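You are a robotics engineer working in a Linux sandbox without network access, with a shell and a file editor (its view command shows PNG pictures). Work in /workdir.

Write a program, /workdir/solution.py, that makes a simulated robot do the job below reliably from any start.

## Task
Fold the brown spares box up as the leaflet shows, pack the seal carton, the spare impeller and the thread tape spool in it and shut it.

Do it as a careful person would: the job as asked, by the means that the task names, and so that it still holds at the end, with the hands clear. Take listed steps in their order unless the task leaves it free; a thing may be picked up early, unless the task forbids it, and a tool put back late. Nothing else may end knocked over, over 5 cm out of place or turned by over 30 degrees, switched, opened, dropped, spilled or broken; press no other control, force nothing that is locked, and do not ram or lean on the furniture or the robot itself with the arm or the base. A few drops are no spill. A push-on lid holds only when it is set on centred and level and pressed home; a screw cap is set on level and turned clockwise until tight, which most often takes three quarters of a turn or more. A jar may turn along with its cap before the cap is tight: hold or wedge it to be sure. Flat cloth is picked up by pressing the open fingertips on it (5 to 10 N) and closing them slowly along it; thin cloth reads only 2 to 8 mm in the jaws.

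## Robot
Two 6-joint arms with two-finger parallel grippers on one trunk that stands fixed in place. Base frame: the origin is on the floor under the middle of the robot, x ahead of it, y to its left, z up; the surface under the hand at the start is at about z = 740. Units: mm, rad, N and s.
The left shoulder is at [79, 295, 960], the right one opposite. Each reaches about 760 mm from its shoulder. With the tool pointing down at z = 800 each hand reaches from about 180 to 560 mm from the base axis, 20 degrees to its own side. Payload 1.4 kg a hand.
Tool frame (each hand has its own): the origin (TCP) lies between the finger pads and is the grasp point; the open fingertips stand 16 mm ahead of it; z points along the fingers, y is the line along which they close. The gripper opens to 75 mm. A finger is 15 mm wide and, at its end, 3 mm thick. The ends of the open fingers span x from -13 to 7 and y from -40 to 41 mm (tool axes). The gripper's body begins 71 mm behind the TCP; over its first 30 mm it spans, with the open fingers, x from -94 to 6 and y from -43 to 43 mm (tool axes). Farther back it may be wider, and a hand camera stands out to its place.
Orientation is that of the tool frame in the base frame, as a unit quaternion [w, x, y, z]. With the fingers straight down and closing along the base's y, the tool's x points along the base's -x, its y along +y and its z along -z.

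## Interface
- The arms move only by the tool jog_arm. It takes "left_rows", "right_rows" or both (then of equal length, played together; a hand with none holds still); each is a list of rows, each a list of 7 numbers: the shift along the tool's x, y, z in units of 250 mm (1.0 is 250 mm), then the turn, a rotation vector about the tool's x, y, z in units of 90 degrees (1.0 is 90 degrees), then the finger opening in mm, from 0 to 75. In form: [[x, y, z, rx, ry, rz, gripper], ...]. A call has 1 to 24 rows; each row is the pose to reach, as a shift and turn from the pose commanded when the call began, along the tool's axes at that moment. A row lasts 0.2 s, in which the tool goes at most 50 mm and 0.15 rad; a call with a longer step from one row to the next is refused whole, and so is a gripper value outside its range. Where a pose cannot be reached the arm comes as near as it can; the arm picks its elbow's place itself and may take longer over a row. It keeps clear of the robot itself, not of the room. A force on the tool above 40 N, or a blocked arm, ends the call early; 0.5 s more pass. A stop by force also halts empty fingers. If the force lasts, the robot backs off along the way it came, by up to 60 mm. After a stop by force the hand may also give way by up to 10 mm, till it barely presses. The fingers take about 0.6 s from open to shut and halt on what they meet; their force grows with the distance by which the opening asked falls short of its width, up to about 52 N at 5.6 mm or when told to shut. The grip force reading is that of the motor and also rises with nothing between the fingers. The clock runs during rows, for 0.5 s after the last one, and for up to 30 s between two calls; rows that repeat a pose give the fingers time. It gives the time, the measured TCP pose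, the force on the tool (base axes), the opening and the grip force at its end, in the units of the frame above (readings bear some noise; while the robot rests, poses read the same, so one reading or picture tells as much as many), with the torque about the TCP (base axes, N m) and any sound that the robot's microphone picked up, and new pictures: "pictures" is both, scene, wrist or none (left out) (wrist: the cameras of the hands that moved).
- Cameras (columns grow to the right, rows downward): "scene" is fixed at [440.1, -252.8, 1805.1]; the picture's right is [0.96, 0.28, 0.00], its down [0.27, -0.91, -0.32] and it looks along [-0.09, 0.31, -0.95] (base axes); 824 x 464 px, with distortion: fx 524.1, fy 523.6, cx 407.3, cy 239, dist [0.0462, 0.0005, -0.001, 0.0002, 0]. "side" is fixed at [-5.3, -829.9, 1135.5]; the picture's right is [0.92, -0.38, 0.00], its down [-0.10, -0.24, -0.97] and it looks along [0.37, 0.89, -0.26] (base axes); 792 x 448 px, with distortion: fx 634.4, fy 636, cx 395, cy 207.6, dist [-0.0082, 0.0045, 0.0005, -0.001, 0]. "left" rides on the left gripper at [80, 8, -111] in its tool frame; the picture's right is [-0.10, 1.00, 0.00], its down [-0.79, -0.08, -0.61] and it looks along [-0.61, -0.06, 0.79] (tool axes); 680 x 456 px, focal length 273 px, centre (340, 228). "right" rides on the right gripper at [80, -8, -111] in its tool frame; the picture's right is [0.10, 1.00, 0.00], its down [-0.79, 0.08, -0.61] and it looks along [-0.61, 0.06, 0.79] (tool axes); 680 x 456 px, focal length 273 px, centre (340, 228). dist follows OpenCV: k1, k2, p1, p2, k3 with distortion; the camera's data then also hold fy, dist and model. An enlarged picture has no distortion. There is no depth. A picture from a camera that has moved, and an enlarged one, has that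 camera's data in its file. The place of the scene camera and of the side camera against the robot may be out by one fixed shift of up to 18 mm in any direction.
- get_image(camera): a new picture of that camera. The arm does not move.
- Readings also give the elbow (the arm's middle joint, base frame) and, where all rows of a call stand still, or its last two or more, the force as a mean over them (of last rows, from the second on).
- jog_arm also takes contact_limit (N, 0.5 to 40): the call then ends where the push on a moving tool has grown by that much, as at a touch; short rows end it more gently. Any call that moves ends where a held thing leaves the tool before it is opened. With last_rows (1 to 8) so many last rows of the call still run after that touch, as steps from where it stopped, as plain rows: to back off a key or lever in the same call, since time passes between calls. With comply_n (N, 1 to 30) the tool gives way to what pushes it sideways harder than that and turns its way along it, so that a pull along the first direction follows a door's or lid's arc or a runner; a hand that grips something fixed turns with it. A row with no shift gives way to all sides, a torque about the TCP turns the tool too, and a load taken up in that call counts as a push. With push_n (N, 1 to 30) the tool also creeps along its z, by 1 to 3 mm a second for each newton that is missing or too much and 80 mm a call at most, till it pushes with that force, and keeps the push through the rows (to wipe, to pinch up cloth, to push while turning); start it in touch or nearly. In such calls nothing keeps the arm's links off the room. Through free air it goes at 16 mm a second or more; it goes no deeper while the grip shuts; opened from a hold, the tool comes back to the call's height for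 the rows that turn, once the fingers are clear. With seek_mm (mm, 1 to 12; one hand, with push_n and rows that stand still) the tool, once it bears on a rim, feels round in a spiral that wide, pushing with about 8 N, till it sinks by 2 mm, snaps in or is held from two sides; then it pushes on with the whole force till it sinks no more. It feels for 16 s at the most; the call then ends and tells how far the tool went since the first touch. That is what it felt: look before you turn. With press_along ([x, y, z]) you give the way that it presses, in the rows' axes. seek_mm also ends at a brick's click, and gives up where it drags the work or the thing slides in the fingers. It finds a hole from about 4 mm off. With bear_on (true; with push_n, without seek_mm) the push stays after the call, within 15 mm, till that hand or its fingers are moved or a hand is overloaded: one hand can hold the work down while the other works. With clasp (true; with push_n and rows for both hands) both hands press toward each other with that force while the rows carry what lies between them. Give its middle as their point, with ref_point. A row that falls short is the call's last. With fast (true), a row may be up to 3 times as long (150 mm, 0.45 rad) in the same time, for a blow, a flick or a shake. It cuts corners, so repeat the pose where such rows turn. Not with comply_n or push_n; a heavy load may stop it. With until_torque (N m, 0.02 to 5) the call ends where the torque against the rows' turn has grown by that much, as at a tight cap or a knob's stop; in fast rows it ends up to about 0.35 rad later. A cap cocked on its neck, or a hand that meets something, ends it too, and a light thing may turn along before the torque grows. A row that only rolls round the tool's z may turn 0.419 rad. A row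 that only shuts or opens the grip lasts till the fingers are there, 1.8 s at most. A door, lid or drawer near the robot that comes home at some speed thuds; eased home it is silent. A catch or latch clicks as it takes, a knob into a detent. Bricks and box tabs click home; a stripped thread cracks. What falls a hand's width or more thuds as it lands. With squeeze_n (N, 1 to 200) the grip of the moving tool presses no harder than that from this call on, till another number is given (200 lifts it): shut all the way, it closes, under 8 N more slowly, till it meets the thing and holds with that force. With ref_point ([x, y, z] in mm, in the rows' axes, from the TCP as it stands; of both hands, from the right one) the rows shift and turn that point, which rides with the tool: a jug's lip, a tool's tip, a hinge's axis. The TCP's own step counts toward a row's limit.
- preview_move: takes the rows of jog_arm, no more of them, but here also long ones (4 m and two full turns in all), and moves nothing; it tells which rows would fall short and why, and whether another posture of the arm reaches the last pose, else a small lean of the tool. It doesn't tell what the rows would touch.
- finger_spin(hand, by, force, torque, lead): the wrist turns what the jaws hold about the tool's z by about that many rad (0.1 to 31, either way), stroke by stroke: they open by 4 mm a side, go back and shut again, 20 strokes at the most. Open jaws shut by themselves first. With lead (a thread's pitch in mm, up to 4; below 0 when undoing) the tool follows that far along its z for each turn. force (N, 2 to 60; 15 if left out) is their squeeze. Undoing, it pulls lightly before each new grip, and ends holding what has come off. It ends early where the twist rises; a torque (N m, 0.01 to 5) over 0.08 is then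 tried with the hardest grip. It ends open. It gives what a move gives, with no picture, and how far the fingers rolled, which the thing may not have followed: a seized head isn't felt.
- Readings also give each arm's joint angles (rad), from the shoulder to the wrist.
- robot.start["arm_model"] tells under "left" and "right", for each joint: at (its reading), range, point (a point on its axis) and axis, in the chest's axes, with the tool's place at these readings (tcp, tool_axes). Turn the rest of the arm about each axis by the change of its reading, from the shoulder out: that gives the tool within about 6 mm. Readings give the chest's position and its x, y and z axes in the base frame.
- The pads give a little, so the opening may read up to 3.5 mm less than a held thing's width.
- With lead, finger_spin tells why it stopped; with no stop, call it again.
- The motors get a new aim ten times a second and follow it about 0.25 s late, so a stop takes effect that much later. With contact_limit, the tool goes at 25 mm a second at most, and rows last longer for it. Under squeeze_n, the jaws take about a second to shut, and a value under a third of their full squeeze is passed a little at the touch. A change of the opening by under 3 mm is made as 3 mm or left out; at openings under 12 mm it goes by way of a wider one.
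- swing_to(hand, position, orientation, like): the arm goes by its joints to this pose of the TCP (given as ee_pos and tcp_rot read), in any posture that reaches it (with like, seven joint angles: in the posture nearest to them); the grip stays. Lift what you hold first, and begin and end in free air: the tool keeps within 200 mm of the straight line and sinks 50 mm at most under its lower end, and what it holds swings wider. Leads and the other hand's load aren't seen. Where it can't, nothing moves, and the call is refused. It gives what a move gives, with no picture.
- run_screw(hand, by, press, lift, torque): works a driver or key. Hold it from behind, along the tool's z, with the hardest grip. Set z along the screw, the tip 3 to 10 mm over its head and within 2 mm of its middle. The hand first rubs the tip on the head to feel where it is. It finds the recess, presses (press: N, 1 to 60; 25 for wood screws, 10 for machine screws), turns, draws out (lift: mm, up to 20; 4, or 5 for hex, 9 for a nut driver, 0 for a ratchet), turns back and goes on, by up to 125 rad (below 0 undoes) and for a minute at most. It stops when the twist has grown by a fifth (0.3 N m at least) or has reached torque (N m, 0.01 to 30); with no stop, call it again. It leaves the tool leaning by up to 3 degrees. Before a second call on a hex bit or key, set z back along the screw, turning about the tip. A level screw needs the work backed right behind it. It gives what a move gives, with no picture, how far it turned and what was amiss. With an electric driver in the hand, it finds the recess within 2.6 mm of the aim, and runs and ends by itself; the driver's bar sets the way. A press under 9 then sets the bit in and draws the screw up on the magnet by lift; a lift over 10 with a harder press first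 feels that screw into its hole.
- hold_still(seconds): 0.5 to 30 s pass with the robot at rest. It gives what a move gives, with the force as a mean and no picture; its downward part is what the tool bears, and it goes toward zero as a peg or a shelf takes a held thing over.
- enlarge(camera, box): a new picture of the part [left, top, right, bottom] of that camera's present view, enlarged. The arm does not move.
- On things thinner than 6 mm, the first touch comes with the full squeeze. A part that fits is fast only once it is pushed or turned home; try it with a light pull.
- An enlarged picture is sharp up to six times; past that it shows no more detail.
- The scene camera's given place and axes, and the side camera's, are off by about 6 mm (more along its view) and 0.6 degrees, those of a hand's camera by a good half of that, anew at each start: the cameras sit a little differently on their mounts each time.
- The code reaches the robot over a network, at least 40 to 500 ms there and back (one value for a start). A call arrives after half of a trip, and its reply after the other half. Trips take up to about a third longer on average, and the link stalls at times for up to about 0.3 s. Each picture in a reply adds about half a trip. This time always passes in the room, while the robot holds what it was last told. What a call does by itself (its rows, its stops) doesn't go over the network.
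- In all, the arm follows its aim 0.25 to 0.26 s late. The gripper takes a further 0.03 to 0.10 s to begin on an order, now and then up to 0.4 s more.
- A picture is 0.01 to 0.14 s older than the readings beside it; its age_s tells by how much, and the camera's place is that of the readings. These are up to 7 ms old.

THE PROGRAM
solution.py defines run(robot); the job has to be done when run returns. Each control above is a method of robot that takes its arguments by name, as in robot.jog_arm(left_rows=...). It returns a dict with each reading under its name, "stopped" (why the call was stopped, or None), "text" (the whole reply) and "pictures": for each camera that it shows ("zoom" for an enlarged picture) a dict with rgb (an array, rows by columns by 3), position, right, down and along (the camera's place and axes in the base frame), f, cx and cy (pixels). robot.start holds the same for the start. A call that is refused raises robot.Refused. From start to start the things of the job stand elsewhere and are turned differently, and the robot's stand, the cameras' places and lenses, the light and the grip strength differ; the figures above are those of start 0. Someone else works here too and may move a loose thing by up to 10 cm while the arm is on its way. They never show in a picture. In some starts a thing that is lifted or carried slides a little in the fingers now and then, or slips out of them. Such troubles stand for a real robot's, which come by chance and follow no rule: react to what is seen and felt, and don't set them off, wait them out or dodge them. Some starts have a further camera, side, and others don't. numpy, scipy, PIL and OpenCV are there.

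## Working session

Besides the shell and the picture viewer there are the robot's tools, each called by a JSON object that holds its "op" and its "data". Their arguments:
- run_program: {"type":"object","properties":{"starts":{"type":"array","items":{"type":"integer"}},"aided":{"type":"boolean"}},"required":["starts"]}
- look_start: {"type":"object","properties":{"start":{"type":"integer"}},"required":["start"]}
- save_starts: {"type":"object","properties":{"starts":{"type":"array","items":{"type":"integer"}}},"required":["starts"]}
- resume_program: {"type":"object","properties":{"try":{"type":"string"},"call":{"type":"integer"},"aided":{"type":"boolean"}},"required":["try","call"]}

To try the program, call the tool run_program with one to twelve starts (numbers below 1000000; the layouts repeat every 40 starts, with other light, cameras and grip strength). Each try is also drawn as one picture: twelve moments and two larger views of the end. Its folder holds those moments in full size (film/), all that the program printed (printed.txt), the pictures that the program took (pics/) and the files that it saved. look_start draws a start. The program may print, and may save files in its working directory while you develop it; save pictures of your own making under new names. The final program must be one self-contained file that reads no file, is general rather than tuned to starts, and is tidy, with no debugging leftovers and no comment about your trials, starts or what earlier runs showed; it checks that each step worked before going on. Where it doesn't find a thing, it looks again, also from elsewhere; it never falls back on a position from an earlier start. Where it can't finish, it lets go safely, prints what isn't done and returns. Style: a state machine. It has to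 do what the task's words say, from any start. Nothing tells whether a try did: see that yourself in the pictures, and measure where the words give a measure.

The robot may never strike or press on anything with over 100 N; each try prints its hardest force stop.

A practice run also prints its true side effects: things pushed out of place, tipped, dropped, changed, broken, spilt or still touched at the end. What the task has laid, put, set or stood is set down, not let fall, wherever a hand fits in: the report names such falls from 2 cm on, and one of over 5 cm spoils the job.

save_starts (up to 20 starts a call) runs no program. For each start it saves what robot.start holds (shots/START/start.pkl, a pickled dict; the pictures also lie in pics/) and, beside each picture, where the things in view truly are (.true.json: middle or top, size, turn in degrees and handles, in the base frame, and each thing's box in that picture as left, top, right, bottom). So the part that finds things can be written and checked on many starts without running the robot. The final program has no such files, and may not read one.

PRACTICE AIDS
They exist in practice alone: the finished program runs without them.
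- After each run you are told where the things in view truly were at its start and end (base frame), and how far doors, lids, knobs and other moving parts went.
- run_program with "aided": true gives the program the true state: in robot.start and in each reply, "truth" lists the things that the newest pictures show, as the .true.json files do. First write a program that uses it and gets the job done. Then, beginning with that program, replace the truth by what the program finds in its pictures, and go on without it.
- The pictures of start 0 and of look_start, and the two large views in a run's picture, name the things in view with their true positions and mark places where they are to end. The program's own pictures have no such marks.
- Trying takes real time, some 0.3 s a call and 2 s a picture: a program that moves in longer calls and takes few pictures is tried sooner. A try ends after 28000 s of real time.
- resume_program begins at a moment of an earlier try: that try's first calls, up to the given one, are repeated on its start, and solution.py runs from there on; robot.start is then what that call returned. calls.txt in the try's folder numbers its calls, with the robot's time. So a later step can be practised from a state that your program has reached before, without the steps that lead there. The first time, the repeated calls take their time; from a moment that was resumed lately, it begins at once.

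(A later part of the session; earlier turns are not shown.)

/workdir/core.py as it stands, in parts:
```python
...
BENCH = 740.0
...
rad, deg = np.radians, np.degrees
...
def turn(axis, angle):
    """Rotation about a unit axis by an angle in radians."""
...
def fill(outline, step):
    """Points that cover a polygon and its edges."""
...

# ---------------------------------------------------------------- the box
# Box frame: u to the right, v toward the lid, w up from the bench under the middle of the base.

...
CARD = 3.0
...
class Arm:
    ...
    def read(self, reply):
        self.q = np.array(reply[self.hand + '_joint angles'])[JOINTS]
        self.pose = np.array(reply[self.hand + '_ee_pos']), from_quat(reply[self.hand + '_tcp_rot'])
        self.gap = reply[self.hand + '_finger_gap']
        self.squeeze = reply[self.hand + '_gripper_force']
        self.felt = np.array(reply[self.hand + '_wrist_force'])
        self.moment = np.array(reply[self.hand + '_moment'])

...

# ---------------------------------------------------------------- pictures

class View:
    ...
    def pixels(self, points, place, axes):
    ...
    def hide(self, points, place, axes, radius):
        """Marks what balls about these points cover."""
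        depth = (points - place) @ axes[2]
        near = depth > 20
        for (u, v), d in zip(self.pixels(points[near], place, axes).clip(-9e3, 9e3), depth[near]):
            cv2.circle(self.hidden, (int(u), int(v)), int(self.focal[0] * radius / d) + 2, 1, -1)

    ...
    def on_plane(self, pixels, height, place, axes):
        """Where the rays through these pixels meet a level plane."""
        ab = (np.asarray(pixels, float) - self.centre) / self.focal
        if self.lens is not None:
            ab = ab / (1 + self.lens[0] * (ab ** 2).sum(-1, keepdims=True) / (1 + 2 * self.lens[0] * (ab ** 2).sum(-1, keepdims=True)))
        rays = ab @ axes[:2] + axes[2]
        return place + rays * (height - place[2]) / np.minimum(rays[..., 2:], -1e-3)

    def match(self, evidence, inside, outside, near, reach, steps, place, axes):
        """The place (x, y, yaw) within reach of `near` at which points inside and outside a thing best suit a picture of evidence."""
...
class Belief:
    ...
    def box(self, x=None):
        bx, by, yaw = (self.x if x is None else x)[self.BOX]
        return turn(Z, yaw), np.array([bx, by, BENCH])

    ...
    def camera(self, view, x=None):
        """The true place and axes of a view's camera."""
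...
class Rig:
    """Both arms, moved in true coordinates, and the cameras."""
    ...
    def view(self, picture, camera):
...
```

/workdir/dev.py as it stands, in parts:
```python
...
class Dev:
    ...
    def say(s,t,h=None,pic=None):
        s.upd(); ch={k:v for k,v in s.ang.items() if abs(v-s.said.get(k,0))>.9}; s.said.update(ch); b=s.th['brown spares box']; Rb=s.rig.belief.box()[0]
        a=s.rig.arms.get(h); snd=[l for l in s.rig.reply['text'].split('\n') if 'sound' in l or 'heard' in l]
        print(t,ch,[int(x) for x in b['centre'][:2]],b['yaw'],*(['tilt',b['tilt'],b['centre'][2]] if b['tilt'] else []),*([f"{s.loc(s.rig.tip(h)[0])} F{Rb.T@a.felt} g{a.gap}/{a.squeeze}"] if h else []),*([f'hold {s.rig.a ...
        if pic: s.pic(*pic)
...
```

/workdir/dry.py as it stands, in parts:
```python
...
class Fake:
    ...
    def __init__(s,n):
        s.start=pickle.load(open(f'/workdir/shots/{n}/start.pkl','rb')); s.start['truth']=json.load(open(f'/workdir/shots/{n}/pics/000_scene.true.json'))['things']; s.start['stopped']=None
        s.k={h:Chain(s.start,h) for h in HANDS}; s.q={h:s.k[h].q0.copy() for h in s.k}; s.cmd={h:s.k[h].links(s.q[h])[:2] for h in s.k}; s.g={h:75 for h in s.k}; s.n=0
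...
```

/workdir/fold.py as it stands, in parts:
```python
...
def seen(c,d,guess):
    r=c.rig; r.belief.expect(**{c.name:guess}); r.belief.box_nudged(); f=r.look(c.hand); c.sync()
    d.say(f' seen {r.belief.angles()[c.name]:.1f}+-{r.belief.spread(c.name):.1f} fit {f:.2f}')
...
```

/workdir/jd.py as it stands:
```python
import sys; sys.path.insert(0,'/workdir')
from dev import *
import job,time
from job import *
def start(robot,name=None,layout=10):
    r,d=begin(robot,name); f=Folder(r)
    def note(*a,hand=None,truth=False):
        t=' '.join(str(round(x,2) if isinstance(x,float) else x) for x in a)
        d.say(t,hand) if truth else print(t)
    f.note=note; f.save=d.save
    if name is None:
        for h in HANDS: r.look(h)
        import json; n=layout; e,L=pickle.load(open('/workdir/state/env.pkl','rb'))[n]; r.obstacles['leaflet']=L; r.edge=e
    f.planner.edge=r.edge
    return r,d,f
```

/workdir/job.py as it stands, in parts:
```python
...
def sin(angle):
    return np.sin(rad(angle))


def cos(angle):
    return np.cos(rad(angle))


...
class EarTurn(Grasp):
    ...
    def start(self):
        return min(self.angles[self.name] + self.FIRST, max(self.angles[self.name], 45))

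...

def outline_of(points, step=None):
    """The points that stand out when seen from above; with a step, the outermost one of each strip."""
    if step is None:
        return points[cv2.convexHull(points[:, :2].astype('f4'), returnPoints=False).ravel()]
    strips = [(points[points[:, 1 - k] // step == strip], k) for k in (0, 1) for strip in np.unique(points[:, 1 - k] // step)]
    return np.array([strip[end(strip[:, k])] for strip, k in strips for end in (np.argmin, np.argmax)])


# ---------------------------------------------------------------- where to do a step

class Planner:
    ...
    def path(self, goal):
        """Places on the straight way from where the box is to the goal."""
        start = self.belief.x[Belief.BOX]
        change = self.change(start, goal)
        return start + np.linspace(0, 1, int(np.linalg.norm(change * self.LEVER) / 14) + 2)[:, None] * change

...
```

```bash
cd /workdir; cat > sv.py <<'E'
from core import *

# ---------------------------------------------------------------- the bench, the leaflet and the parts

BENCH_DEPTH = 600
LEAFLET = np.array([(x, 192 * t, 265 * t) for x in range(-210, 211, 14) for t in np.linspace(0, 1, 24)])


def bench_colour(view, belief):
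    """Redness, blueness and brightness of the bench round the box."""
    ring = np.array([(r * np.cos(a), r * np.sin(a), 0) for r in (190, 240, 290) for a in np.arange(0, 6.28, .05)]) + belief.box()[1]
    u, v = np.clip(view.pixels(ring, *belief.camera(view)), 0, np.array(view.red.shape[::-1]) - 1).astype(int).T
    colours = np.c_[view.red[v, u], view.blue[v, u], view.light[v, u]][(view.hidden[v, u] == 0) & (view.card[v, u] < 0)]
    greenest = np.argsort(colours[:, 0] + colours[:, 1])
    return np.median(colours[greenest[:len(greenest) // 2]], 0)


def find_bench(view, belief, colour):
    """The least and the greatest x and y at which the bench is seen."""
    xs, ys = np.arange(40, 800, 4.), np.arange(-700, 800, 4.)
    ground = np.stack(np.meshgrid(xs, ys, BENCH, indexing='ij'), -1)[:, :, 0]
    alike = (np.hypot(view.red - colour[0], view.blue - colour[1]) < .065) & (abs(view.light - colour[2]) < .5)
    evidence = np.where((view.card > 0) | (view.hidden > 0), 0, 2. * alike - 1)
    evidence = map_coordinates(evidence, view.pixels(ground, *belief.camera(view)).transpose(2, 0, 1)[::-1], order=0)
    front = np.argmax(np.cumsum(evidence[xs < 500][::-1, abs(ys - 50) < 350].mean(1))[::-1])
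    strip, middle = evidence[front + 8:front + 85], np.searchsorted(ys, belief.box()[1][1])
    on_bench = (strip > 0).sum(0) + 1 > (strip < 0).sum(0) + 5 * ~strip.any(0)
    off = np.flatnonzero(np.convolve(~on_bench, np.ones(4), 'same') == 4)
    ends = max([0, *off[off < middle - 50] + 2]), min([len(ys) - 1, *off[off > middle + 50] - 2])
    return np.array([[xs[front], ys[ends[0]]], [xs[front] + BENCH_DEPTH, ys[ends[1]]]])


def find_leaflet(view, belief, colour):
    """Points on the leaflet, which leans back from its foot."""
    evidence = np.clip((view.light - colour[2] + 3 * (view.red - colour[0]) - .27) / .1, -1, 1) * (view.card < 0)
    rim = [(x, 192 * t, 265 * t) for x in (-232, 232) for t in np.linspace(0, 1, 12)] + [(x, -20, 0) for x in range(-210, 211, 14)]
    place, _ = view.match(evidence, LEAFLET[::7], rim, np.array([640, 150, -np.pi / 2]), (200, 360, rad(48)), (20, 5), *belief.camera(view))
    return LEAFLET @ turn(Z, place[2]).T + [*place[:2], BENCH]


def circle(radius, height):
    return [(radius * np.cos(a), radius * np.sin(a), height) for a in np.arange(20) * np.pi / 10]


class Part:
    """A thing to be packed. The jaws close along its y; its place is its x, y and yaw."""

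    name, corners, slot, is_round = '', None, None, True

    def __init__(self):
        self.place, self.packed, self.moved_aside = None, False, False
        self.corners = np.array(self.corners, float)
        self.width, self.height = np.ptp(self.corners[:, 1:], axis=0)
        footprint = fill(outline_of(self.corners)[:, :2], 6)
        self.body = np.vstack([np.insert(footprint, 2, z, axis=1) for z in np.linspace(0, self.height, 4)])

    def coloured(self, view):
        """Where a picture has this part's colours."""
        raise NotImplementedError

    def points(self, place, shape=None):
        return (self.body if shape is None else shape) @ turn(Z, place[2]).T + [*place[:2], BENCH + CARD * self.packed]

    def find(self, view, camera, bounds):
        """The part's place in a picture, or None."""
        mask = self.coloured(view) & (view.hidden == 0)
        evidence = np.where(mask, 1, np.where(view.hidden, 0, np.where(view.card > 0, -.3, -1))).astype('f4')
        count, labels, stats, middles = cv2.connectedComponentsWithStats(cv2.morphologyEx(mask.astype('u1'), cv2.MORPH_CLOSE, np.ones((3, 3))))
        best = .55, None
        for area, middle in zip(stats[1:, 4], middles[1:]):
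            place = np.array([*view.on_plane(middle, BENCH + self.height / 2, *camera)[:2], 0])
            if area > 40 and (place[:2] > bounds[0] - 20).all() and (place[:2] < bounds[1] + 20).all():
                best = max(best, self.fit(view, camera, evidence, place, area), key=lambda entry: entry[0])
        return best[1]

    def fit(self, view, camera, evidence, place, area):
        """Lays the part's outline over a patch of its colour; gives how well they agree, and the place."""
        def outline(place):
            return cv2.convexHull(view.pixels(self.points(place, self.corners), *camera).astype('f4'))[:, 0]

        hull = outline(place)
        size = np.ptp(hull, axis=0).max()
        if not (.25 < area / (cv2.contourArea(hull) + 1) < 1.6 and size < 300):
            return 0, place
        scale, corner = 60 / size, hull.mean(0) - size
        patch = cv2.warpAffine(evidence, np.c_[scale * np.eye(2), -scale * corner], (120, 120))

        def inside(place):
            return cv2.fillConvexPoly(np.zeros((120, 120), 'u1'), np.round((outline(place) - corner) * scale * 16).astype('i4'), 1, shift=4) > 0

        def best_of(places):
            return max(places, key=lambda place: patch[inside(place)].sum())

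        moves = np.eye(3)[:2] if self.is_round else np.diag([1, 1, .04])
        for step in (6, 4, 3, 2, 2, 1, 1, .5, .5):
            if step > 2 and not self.is_round:
                place = best_of([place + yaw * Z for yaw in rad(np.arange(-90, 90, 10))])
            for move in moves:
                place = best_of([place + k * step * move for k in (0, -1, 1, -2, 2)])
        covered = inside(place)
        hits, misses, spilt = patch[covered].clip(0).sum(), -patch[covered].clip(None, 0).sum(), patch[~covered].clip(0).sum()
        return hits / (hits + misses + spilt + 1) * (hits > .4 * covered.sum()), place


class Carton(Part):
    name, slot, is_round = 'seal carton', (-55, 2), False
    corners = list(product((-20, 20), (-27.5, 27.5), (0, 24)))

    def coloured(self, view):
        return (view.blue > .2) & (view.blue - view.red > .36)


class Impeller(Part):
    name, slot = 'spare impeller', (-4, 28)
    corners = circle(26, 0) + circle(25, 11) + circle(7, 22)

    def coloured(self, view):
        return view.red > .42


class Spool(Part):
    name, slot = 'thread tape spool', (48, -16)
    corners = circle(27, 0) + circle(27, 18)

    def coloured(self, view):
        around = cv2.morphologyEx(view.light, cv2.MORPH_OPEN, np.ones((21, 21) if view.camera == 'scene' else (71, 71)))
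        white = (view.light > np.maximum(around + .33, np.median(view.light) + .2)) & (abs(view.red - view.blue) < .27)
        return white | (view.red < -.33) & (view.blue < -.17)
E
python - <<'E'
s=open('/workdir/job.py').read()
i=s.index('def outline_of'); j=s.index('# ---------------------------------------------------------------- where to do a step')
fn=s[i:j].rstrip()+'\n\n\n'
s=s[:i]+s[j:]
open('/workdir/job.py','w').write(s)
c=open('/workdir/core.py').read()
k='# ---------------------------------------------------------------- the box\n'
c=c.replace(k,fn+k)
open('/workdir/core.py','w').write(c)
E
cat > t_parts.py <<'E'
from sv import *
import pickle,json,time
np.set_printoptions(precision=1,suppress=True,linewidth=200)
class F: pass
env=pickle.load(open('state/env.pkl','rb')); bad=[]; tt=0
for n in range(40):
    f=F(); f.start=pickle.load(open(f'shots/{n}/start.pkl','rb')); r=Rig(f); B=r.belief; out=f'{n} '
    for c in('scene','left','right'):
        T={t['name']:t for t in json.load(open(f'shots/{n}/pics/000_{c}.true.json'))['things']}
        v=r.view(f.start['pictures'][c],c)
        if c=='scene':
            b=T['brown spares box']; B.x[B.BOX]=[*b['centre'][:2],rad(b['yaw'])]; col=bench_colour(v,B); bounds=find_bench(v,B,col); out+=f'{bounds.ravel()} d{bounds[0,0]-env[n][0]:.0f} '
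        v.hide(env[n][1][::3],*B.camera(v),20); out+=c[0]+':'
        for P in(Carton,Impeller,Spool):
            p=P(); t0=time.time(); pl=p.find(v,B.camera(v),bounds); tt+=time.time()-t0; t=T.get(p.name); t=t if t and 'box' in t else None
            if pl is None:
                if t: 
                    l,tp,rr,bt=t['box']; h=(v.hidden[tp:bt,l:rr]>0).mean(); out+=' -' if h>.3 else ' MISS'
                    if h<=.3: bad.append((n,c,t['box']))
                else: out+=' .'
            elif not t: out+=f' FALSE{pl}'
            else: out+=f" {np.linalg.norm(pl[:2]-t['centre'][:2]):.0f}"+('' if p.is_round else f"/{(deg(pl[2])+90-t['yaw']+90)%180-90:.0f}")
        out+='  '
    print(out)
print(bad,tt/360)
E
python t_parts.py
```

```text
0 [ 196. -400.  796.  440.] d0 s: 3/0 4 4  l: 44/3 26 32  r: 47/-3 46 51  
1 [ 240. -444.  840.  448.] d-7 s: 19/0 21 20  l: 40/2 49 .  r: 14/0 14 14  
2 [ 252. -544.  852.  644.] d2 s: 16/-1 17 18  l: 9/0 . 14  r: 23/3 39 -  
3 [236.  40. 836. 772.] d34 s: 30/-1 MISS MISS  l: - MISS MISS  r: MISS MISS -  
4 [ 300. -428.  900.  732.] d2 s: - 6 -  l: 35/-0 52 MISS  r: 6/1 9 10  
5 [ 248. -480.  848.  592.] d-2 s: 20/-0 21 20  l: . - 25  r: 31/2 33 20  
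6 [ 244. -308.  844.  772.] d-6 s: 6/-0 6 7  l: 15/-6 19 MISS  r: 22/-4 25 26  
7 [ 292. -528.  892.  660.] d-6 s: - . 16  l: 19/-6 25 -  r: 11/-1 7 24  
8 [ 496.  -52. 1096.  340.] d339 s: . - -  l: MISS MISS 14  r: MISS MISS MISS  
9 [ 296. -528.  896.  616.] d-2 s: 2/-0 1 5  l: - 14 FALSE[ 448.8 -225.1    0. ]  r: . 29 .  
10 [ 208. -256.  808.  608.] d9 s: - . 9  l: 8/2 12 .  r: 6/-3 7 -  
11 [ 200. -144.  800.  432.] d4 s: 5/1 - -  l: 27/1 MISS 31  r: 16/1 MISS 18  
12 [ 244. -436.  844.  768.] d-3 s: - 27 MISS  l: 54/-9 77 46  r: 13/4 . 20  
13 [ 200. -436.  800.  620.] d4 s: - 4 4  l: 42/-9 . 33  r: 29/1 - 29  
14 [ 248. -524.  848.  652.] d-2 s: 11/2 13 15  l: . 54 -  r: 19/-0 16 15  
15 [ 260. -156.  860.  240.] d13 s: 18/-0 MISS .  l: MISS MISS MISS  r: MISS MISS MISS  
16 [ 252. -484.  852.  708.] d2 s: 18/1 17 17  l: 40/-3 - 48  r: 49/4 69 58  
17 [ 292. -424.  892.  760.] d-6 s: 7/2 9 8  l: 11/5 13 .  r: - 21 .  
18 [ 308. -364.  908.  796.] d10 s: 12/0 9 7  l: 6/2 . -  r: MISS 34 -  
19 [ 232. -460.  832.  532.] d-15 s: 20/-4 21 -  l: 13/4 - 12  r: 13/-2 16 13  
20 [ 256. -528.  856.  632.] d6 s: 14/-1 15 16  l: 44/-1 32 .  r: . - .  
21 [ 196. -264.  796.  696.] d-3 s: 6/-1 7 2  l: 21/-86 18 16  r: 12/-1 13 12  
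22 [ 164. -320.  764.  640.] d-11 s: 12/1 . -  l: 24/1 MISS .  r: MISS MISS 17  
23 [ 276. -420.  876.  764.] d29 s: 26/-1 26 22  l: 10/-4 . 12  r: 16/-3 19 7  
24 [188.  20. 788. 796.] d-11 s: MISS - MISS  l: 27/-1 MISS MISS  r: 21/2 MISS MISS  
25 [ 184. -420.  784.  780.] d-15 s: 16/-1 - 19  l: 14/2 15 13  r: 6/2 6 2  
26 [ 248. -576.  848.  232.] d1 s: 12/0 11 12  l: 21/5 - 17  r: 19/6 - 32  
27 [ 184. -364.  784.  796.] d-15 s: 12/0 13 15  l: 22/2 17 .  r: 26/-2 24 -  
28 [ 280. -500.  880.  696.] d-18 s: 19/-1 22 21  l: 15/-4 - .  r: 23/-1 - -  
29 [300.  16. 900. 708.] d2 s: MISS - 13  l: MISS MISS 14  r: - MISS 9  
30 [ 360. -396.  960.  796.] d11 s: - 22 20  l: 6/1 12 -  r: 10/-1 10 -  
31 [ 340. -496.  940.  604.] d-12 s: - 23 18  l: 36/-4 43 .  r: 12/0 15 -  
32 [152. -56. 752. 660.] d1 s: MISS MISS MISS  l: MISS MISS MISS  r: MISS MISS MISS  
33 [ 220. -556.  820.  592.] d18 s: 23/-1 23 19  l: 40/-2 23 -  r: 12/-1 11 12  
34 [244. -20. 844. 656.] d-3 s: MISS MISS -  l: MISS . MISS  r: MISS MISS -  
35 [ 252. -360.  852.  472.] d2 s: 9/0 8 9  l: 28/-4 . -  r: MISS 29 37  
36 [ 348. -416.  948.  780.] d2 s: 3/-0 4 3  l: . 12 -  r: 4/-3 6 -  
37 [ 264. -432.  864.  676.] d17 s: 18/-1 17 18  l: . - 16  r: 17/5 - 7  
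38 [248.  -4. 848. 712.] d-2 s: MISS MISS MISS  l: MISS MISS .  r: MISS MISS .  
39 [ 304. -448.  904.  372.] d9 s: 25/1 28 30  l: 23/-6 22 -  r: 35/-8 48 .  
[(3, 'scene', [243, 277, 272, 292]), (3, 'scene', [220, 354, 255, 388]), (3, 'left', [120, 102, 167, 144]), (3, 'left', [140, 209, 180, 241]), (3, 'right', [357, 218, 402, 260]), (3, 'right', [276, 55, 326, 112]), (4, 'left', [48, 159, 103, 199]), (6, 'left', [0, 85, 36, 138]), (8, 'left', [98, 142, 172, 189]), (8, 'left', [0, 13, 74, 79]), (8, 'right', [305, 147, 352, 188]), (8, 'right', [290, 18, 344, 82]), (8, 'right', [315, 224, 349, 255]), (11, 'left', [6, 175, 57, 211]), (11, 'right', [218, 100, 266, 150]), (12, 'scene', [418, 246, 441, 264]), (15, 'scene', [483, 183, 505, 206]), (15, 'left', [54, 95, 139, 144]), (15, 'left', [161, 245, 198, 271]), (15, 'left', [0, 162, 39, 206]), (15, 'right', [354, 85, 416, 141]), (15, 'right', [331, 238, 363, 266]), (15, 'right', [216, 133, 264, 179]), (18, 'right', [662, 194, 680, 237]), (22, 'left', [29, 194, 81, 231]), (22, 'right', [366, 0, 396, 7]), (22, 'right', [224, 98, 273, 147]), (24, 'scene', [411, 169, 429, 194]), (24, 'scene', [305, 191, 328, 214]), (24, 'left', [0, 13, 32, 70]), (24, 'left', [131, 207, 175, 241]), (24, 'right', [248, 81, 295, 133]), (24, 'right', [292, 252, 327, 284]), (29, 'scene', [511, 118, 536, 127]), (29, 'left', [67, 228, 115, 270]), (29, 'left', [92, 154, 140, 193]), (29, 'right', [306, 153, 347, 194]), (32, 'scene', [365, 190, 387, 216]), (32, 'scene', [277, 237, 298, 258]), (32, 'scene', [319, 211, 342, 233]), (32, 'left', [68, 8, 160, 90]), (32, 'left', [107, 209, 147, 239]), (32, 'left', [86, 131, 143, 177]), (32, 'right', [367, 42, 409, 105]), (32, 'right', [281, 200, 312, 227]), (32, 'right', [310, 133, 348, 174]), (34, 'scene',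 [474, 217, 505, 251]), (34, 'scene', [396, 142, 419, 164]), (34, 'left', [106, 171, 166, 213]), (34, 'left', [113, 237, 153, 267]), (34, 'right', [291, 118, 341, 162]), (34, 'right', [288, 262, 315, 284]), (35, 'right', [645, 150, 680, 198]), (38, 'scene', [544, 243, 584, 284]), (38, 'scene', [568, 312, 599, 343]), (38, 'scene', [491, 143, 522, 174]), (38, 'left', [135, 192, 190, 234]), (38, 'left', [96, 119, 147, 162]), (38, 'right', [480, 208, 516, 246]), (38, 'right', [511, 143, 555, 180])] 0.006271317270067003
```

```bash
cd /workdir; python - <<'E'
s=open('sv.py').read()
i=s.index('def find_bench'); j=s.index('def find_leaflet')
s=s[:i]+'''def find_bench(view, belief, colour):
    """The least and the greatest x and y of the bench's free top."""
    xs, ys = np.arange(40, 800, 4.), np.arange(-800, 960, 4.)
    ground = np.stack(np.meshgrid(xs, ys, BENCH, indexing='ij'), -1)[:, :, 0]
    alike = (np.hypot(view.red - colour[0], view.blue - colour[1]) < .065) & (abs(view.light - colour[2]) < .6)
    evidence = np.where((view.card > 0) | (view.hidden > 0), 0, 2. * alike - 1)
    evidence = map_coordinates(evidence, view.pixels(ground, *belief.camera(view)).transpose(2, 0, 1)[::-1], order=0)
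    front = np.argmax(np.cumsum(evidence[xs < 450][::-1, abs(ys - 50) < 400].mean(1))[::-1])
    length, rim = BENCH_SIZE[1] // 4, -2 * np.ones(10)
    fit = np.convolve(evidence[front + 8:front + 100].mean(0) - .4, np.r_[rim, np.ones(length), rim], 'valid')
    corner = np.array([xs[front], ys[np.argmax(fit) + len(rim)]])
    return np.array([corner, corner + BENCH_SIZE])


'''+s[j:]
s=s.replace('BENCH_DEPTH = 600','BENCH_SIZE = 620, 1192')
open('sv.py','w').write(s)
t=open('t_parts.py').read()
t=t.replace("col=bench_colour(v,B); bounds","col=bench_colour(v,B); v.hide(env[n][1][::3],*B.camera(v),20); bounds").replace("print(out)","print(out if 'MISS' in out or 'FALSE' in out else out.split('s:')[0],end=' | ')")
t=t.replace("print(bad,tt/360)","""ims=[]
for n,c,(l,t,rr,b) in bad[:24]:
    i=cv2.imread(f'shots/{n}/pics/000_{c}.png'); i=cv2.resize(i[max(t-15,0):b+15,max(l-15,0):rr+15],(130,130)); cv2.putText(i,f'{n}{c[0]}',(2,12),0,.45,(0,255,255)); ims.append(i)
cv2.imwrite('m.png',np.hstack(ims))""")
open('t_parts.py','w').write(t)
E
python t_parts.py
```

```text
0 [ 196. -416.  816.  776.] d0  | 1 [ 240. -728.  860.  464.] d-7  | 2 [ 252. -544.  872.  648.] d2  | 3 [ 236. -412.  856.  780.] d34 s: 30/-1 MISS 31  l: - 13 18  r: 27/-4 19 -   | 4 [ 300. -460.  920.  732.] d2 s: - 6 -  l: 35/-0 52 MISS  r: 6/1 9 10   | 5 [ 248. -592.  868.  600.] d-2  | 6 [ 244. -420.  864.  772.] d-6 s: 6/-0 6 7  l: 15/-6 19 MISS  r: 22/-4 25 26   | 7 [ 292. -532.  912.  660.] d-6  | 8 [ 192. -636.  812.  556.] d35  | 9 [ 296. -576.  916.  616.] d-2 s: 2/-0 1 5  l: - 14 FALSE[ 448.8 -225.1    0. ]  r: . 29 .   | 10 [ 208. -576.  828.  616.] d9  | 11 [ 200. -420.  820.  772.] d4  | 12 [ 244. -436.  864.  756.] d-3 s: - 27 MISS  l: 54/-9 77 46  r: 13/4 . 20   | 13 [ 200. -572.  820.  620.]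 d4  | 14 [ 248. -524.  868.  668.] d-2  | 15 [ 260. -492.  880.  700.] d13  | 16 [ 252. -484.  872.  708.] d2  | 17 [ 292. -432.  912.  760.] d-6  | 18 [ 308. -372.  928.  820.] d10 s: 12/0 9 7  l: 6/2 . -  r: MISS 34 -   | 19 [ 232. -524.  852.  668.] d-15  | 20 [ 256. -532.  876.  660.] d6  | 21 [ 196. -460.  816.  732.] d-3  | 22 [ 160. -556.  780.  636.] d-15 s: 12/1 . -  l: 24/1 33 .  r: MISS 15 17   | 23 [ 276. -424.  896.  768.] d29  | 24 [ 188. -372.  808.  820.] d-11 s: 10/2 - 10  l: 27/-1 MISS 47  r: 21/2 25 38   | 25 [ 184. -412.  804.  780.] d-15  | 26 [ 248. -576.  868.  616.] d1  | 27 [ 184. -364.  804.  828.] d-15  | 28 [ 280. -500.  900.  692.] d-18  | 29 [ 300. -484.  920.  708.] d2 s: MISS - 13  l: 34/-0 16 14  r: - 7 9   | 30 [ 360. -396.  980.  796.] d11  | 31 [ 340. -496.  960.  696.] d-12  | 32 [ 156. -520.  776.  672.] d5 s: MISS 6 10  l: 17/-6 32 24  r: 4/4 12 6   | 33 [ 220. -556.  840.  636.] d18  | 34 [ 244. -528.  864.  664.] d-3  | 35 [ 252. -360.  872.  832.] d2 s: 9/0 8 9  l: 28/-4 . -  r: MISS 29 37   | 36 [ 352. -412.  972.  780.] d6  | 37 [ 264. -512.  884.  680.] d17  | 38 [ 248. -480.  868.  712.] d-2  | 39 [ 304. -448.  924.  744.] d9  | 
```

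View /workdir/m.png

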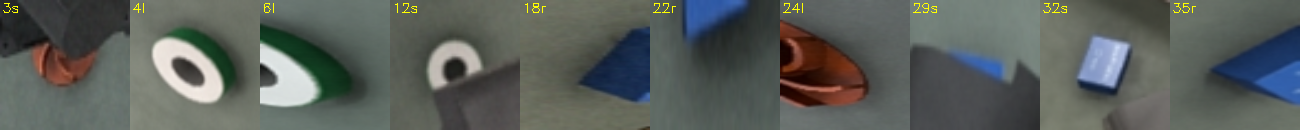

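```bash
cd /workdir; python - <<'E'
s=open('sv.py').read()
s=s.replace("""    length, rim = BENCH_SIZE[1] // 4, -2 * np.ones(10)
    fit = np.convolve(evidence[front + 8:front + 100].mean(0) - .4, np.r_[rim, np.ones(length), rim], 'valid')
""","""    length, rim = BENCH_SIZE[1] // 4, -np.ones(10)
    fit = np.convolve(np.minimum(evidence[front + 8:front + 110].mean(0), .1), np.r_[2 * rim, np.ones(length), 2 * rim], 'valid')
""")
open('sv.py','w').write(s)
E
python t_parts.py | tr '|' '\n' | cut -c1-32 | awk '{printf "%s:%s ", $1, ($2=="[" ? $4 : $3)}'; cat > /tmp/a.py <<'E'
import sys; sys.path.insert(0,'/workdir')
from sv import *
import pickle,json
np.set_printoptions(precision=2,suppress=True,linewidth=200)
class F: pass
vals=[]
for n in range(40):
    f=F(); f.start=pickle.load(open(f'shots/{n}/start.pkl','rb')); r=Rig(f)
    for c in('scene','left','right'):
        T={t['name']:t for t in json.load(open(f'shots/{n}/pics/000_{c}.true.json'))['things']}
        v=r.view(f.start['pictures'][c],c); t=T.get('seal carton')
        if t and 'box' in t:
            l,tp,rr,b=t['box']; s=np.s_[tp:b,l:rr]; k=(v.blue-v.red)
            if rr-l>20 and b-tp>20 and v.hidden[s].mean()<.1: vals.append((np.percentile(k[s],65),np.percentile(v.blue[s],65),np.percentile(k[max(tp-10,0):b+10,max(l-10,0):rr+10],35),n))
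        if (n,c) in((9,'left'),(4,'left')):
            im=v.rgb[...,::-1].copy(); im[Spool().coloured(v)]=(255,0,255); im[v.hidden>0]//=2; cv2.imwrite(f'/tmp/{n}.png',im)
vals=np.array(sorted(vals)); print(); print(vals[:5]); print(np.sort(vals[:,2])[[0,1,-3,-2,-1]])
cv2.imwrite('m.png',np.hstack([cv2.imread(f'/tmp/{n}.png') for n in(4,9)]))
E
python /tmp/a.py
```

```text
0:-416. 1:-444. 2:-544. 3:-412. 4:-460. 5:-592. 6:-420. 7:-532. 8:-624. 9:-576. 10:-576. 11:-420. 12:-424. 13:-576. 14:-524. 15:-496. 16:-484. 17:-432. 18:-372. 19:-524. 20:-532. 21:-460. 22:-552. 23:-424. 24:-372. 25:-412. 26:-576. 27:-364. 28:-500. 29:-484. 30:-396. 31:-496. 32:-520. 33:-560. 34:-528. 35:-356. 36:-412. 37:-512. 38:-480. 39:-444. : 
[[ 0.32  0.21 -0.07 32.  ]
 [ 0.46  0.29 -0.04 20.  ]
 [ 0.64  0.36 -0.02 16.  ]
 [ 0.65  0.35 -0.08  1.  ]
 [ 0.74  0.39 -0.04 36.  ]]
[-0.14 -0.13  0.1   0.1   0.1 ]
```

View /workdir/m.png

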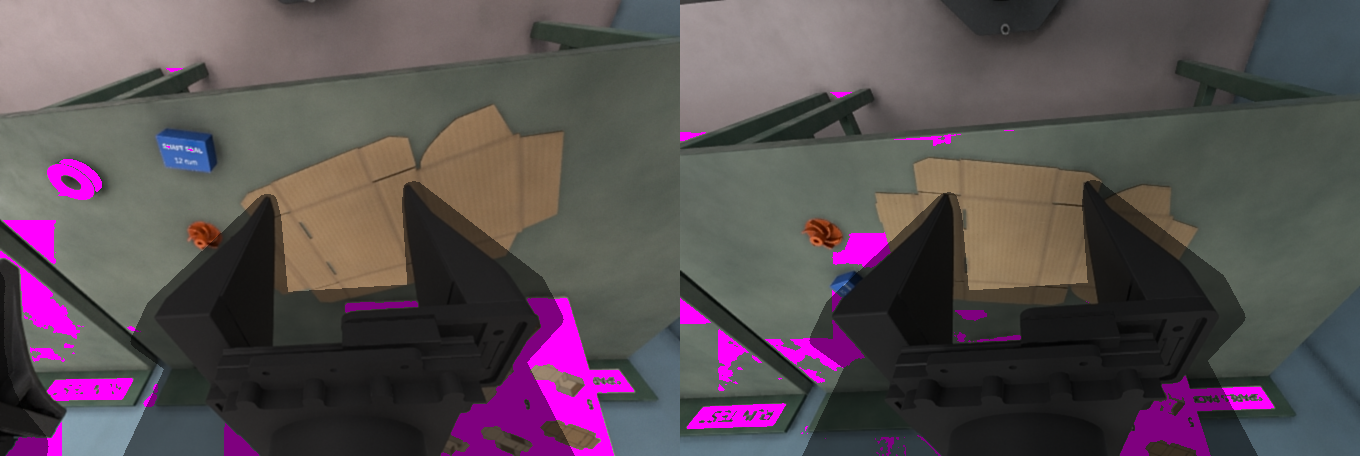

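```bash
cd /workdir; python - <<'E'
s=open('sv.py').read()
s=s.replace("return (view.blue > .2) & (view.blue - view.red > .36)","return (view.blue > .12) & (view.blue - view.red > .24)")
s=s.replace("np.median(view.light) + .2))","np.median(view.light[view.hidden == 0]) + .27))")
s=s.replace("""        evidence = np.where(mask, 1, np.where(view.hidden, 0, np.where(view.card > 0, -.3, -1))).astype('f4')
""","""        against = np.where(mask | (view.hidden > 0), 0, np.where(view.card > 0, .3, 1)).astype('f4')
""")
s=s.replace("""        for area, middle in zip(stats[1:, 4], middles[1:]):
            place = np.array([*view.on_plane(middle, BENCH + self.height / 2, *camera)[:2], 0])
            if area > 40 and (place[:2] > bounds[0] - 20).all() and (place[:2] < bounds[1] + 20).all():
                best = max(best, self.fit(view, camera, evidence, place, area), key=lambda entry: entry[0])
""","""        for label in 1 + np.flatnonzero(stats[1:, 4] > 40):
            place = np.array([*view.on_plane(middles[label], BENCH + self.height / 2, *camera)[:2], 0])
            if (place[:2] > bounds[0] - 20).all() and (place[:2] < bounds[1] + 20).all():
                best = max(best, self.fit(view, camera, (mask & (labels == label)) - against, place), key=lambda entry: entry[0])
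""").replace("count, labels, stats, middles","_, labels, stats, middles").replace("def fit(self, view, camera, evidence, place, area):","def fit(self, view, camera, evidence, place):").replace(".25 < area / (cv2",".25 < (evidence > 0).sum() / (cv2")
open('sv.py','w').write(s)
E
python t_parts.py | tr '|' '\n' | grep -E 'MISS|FALSE' | cut -c1-3,35-; cat t3.py; cat t_look.py
```

```text
 3 : 31/-1 MISS 31  l: - 13 18  r: 28/-4 19 -   
 6 : 6/-1 6 8  l: 15/-3 19 MISS  r: 21/-5 25 26   
 12s: - 27 MISS  l: 54/-4 77 46  r: 13/3 . 19   
 18s: 11/1 9 7  l: 6/0 . -  r: MISS 34 -   
 22 s: 12/1 . -  l: 24/1 33 .  r: MISS 15 17   
 24 s: 12/4 - 10  l: 25/2 MISS 47  r: 21/2 25 38   
 26: 12/0 11 12  l: 21/5 - 18  r: 20/5 - MISS   
 29: MISS - 13  l: 34/-0 16 14  r: - 7 9   
 35: 9/1 8 9  l: 29/-3 . -  r: MISS 29 37   
from dry import *
from jd import *
import time,glob
Rig.look=lambda s,h,**k: 1; Dev.fit=Dev.say=Dev.save=Dev.pic=lambda *a,**k:None
for n in map(int,sys.argv[2:]):
    F=Fake(n)
    for fn in glob.glob(f'shots/{n}/pics/*.true.json'): F.start['truth']+=json.load(open(fn))['things']
    r,d,f=start(F,layout=n); log=[]; t=time.time()
    if sys.argv[1]=='0': r.obstacles={'leaflet':r.obstacles['leaflet']}
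    def note(*a,**k):
        if a[0]=='plan': log.append(a[2][0]+a[1][0])
        if a[0]=='slide': log.append(f'>{"S" if a[2][0]=="base" else ""}({a[3][0]:.0f},{a[3][1]:.0f},{a[4]:.0f})')
    f.note=note; b=r.belief.x[42:45].copy()
    try:
        while (todo:=[k for k in 'LR' if r.belief.angles()[k]<80]): f.stand(todo)
        left=['LB','RB']
        while left: left.remove(f.turn_an_ear(left))
        h,w,_=f.prepare([Pinch('I',s,l) for s in(1,-1) for l in (-12,0,12,25,35)]); f.lift_edge(h,w); left=['LF','RF']
        while left: left.remove(f.turn_an_ear(left))
        f.roll()
    except (Trouble,AssertionError) as e: log.append('FAIL '+str(e)[:40])
    print(n,f'e{r.edge:.0f} ({b[0]:.0f},{b[1]:.0f},{deg(b[2]):.0f})',' '.join(log),f'{time.time()-t:.0f}s',flush=True)
import sys,glob; from dev import *
from multiprocessing import Pool
def one(fn):
    try: B,v,f=load_look(fn)
    except Exception as e: return fn,None
    x=B.x.copy(); g=B.see_box(v)
    return fn,(f,g,(B.x-x)[42:45]*[1,1,57.3],hasattr(v,'fit') and (len(v.fit[2]),v.fit[2].mean()))
if __name__=='__main__':
    fs=sorted(glob.glob(sys.argv[1] if len(sys.argv)>1 else 'runs/*/look*.pkl'))
    with Pool(2) as p: R=[r for r in p.map(one,fs) if r[1]]
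    G=np.array([r[1][:2] for r in R]); print(len(R),'old mean',G[:,0].mean().round(3),'new',G[:,1].mean().round(3),'n<.85',(G<.85).sum(0),'zero',(G==0).sum(0))
    for fn,(f,g,dx,fit) in R:
        if g<.85 or abs(f-g)>.06: print(fn[5:],round(f,2),round(g,2),dx,fit and (fit[0],round(fit[1],2)))
```

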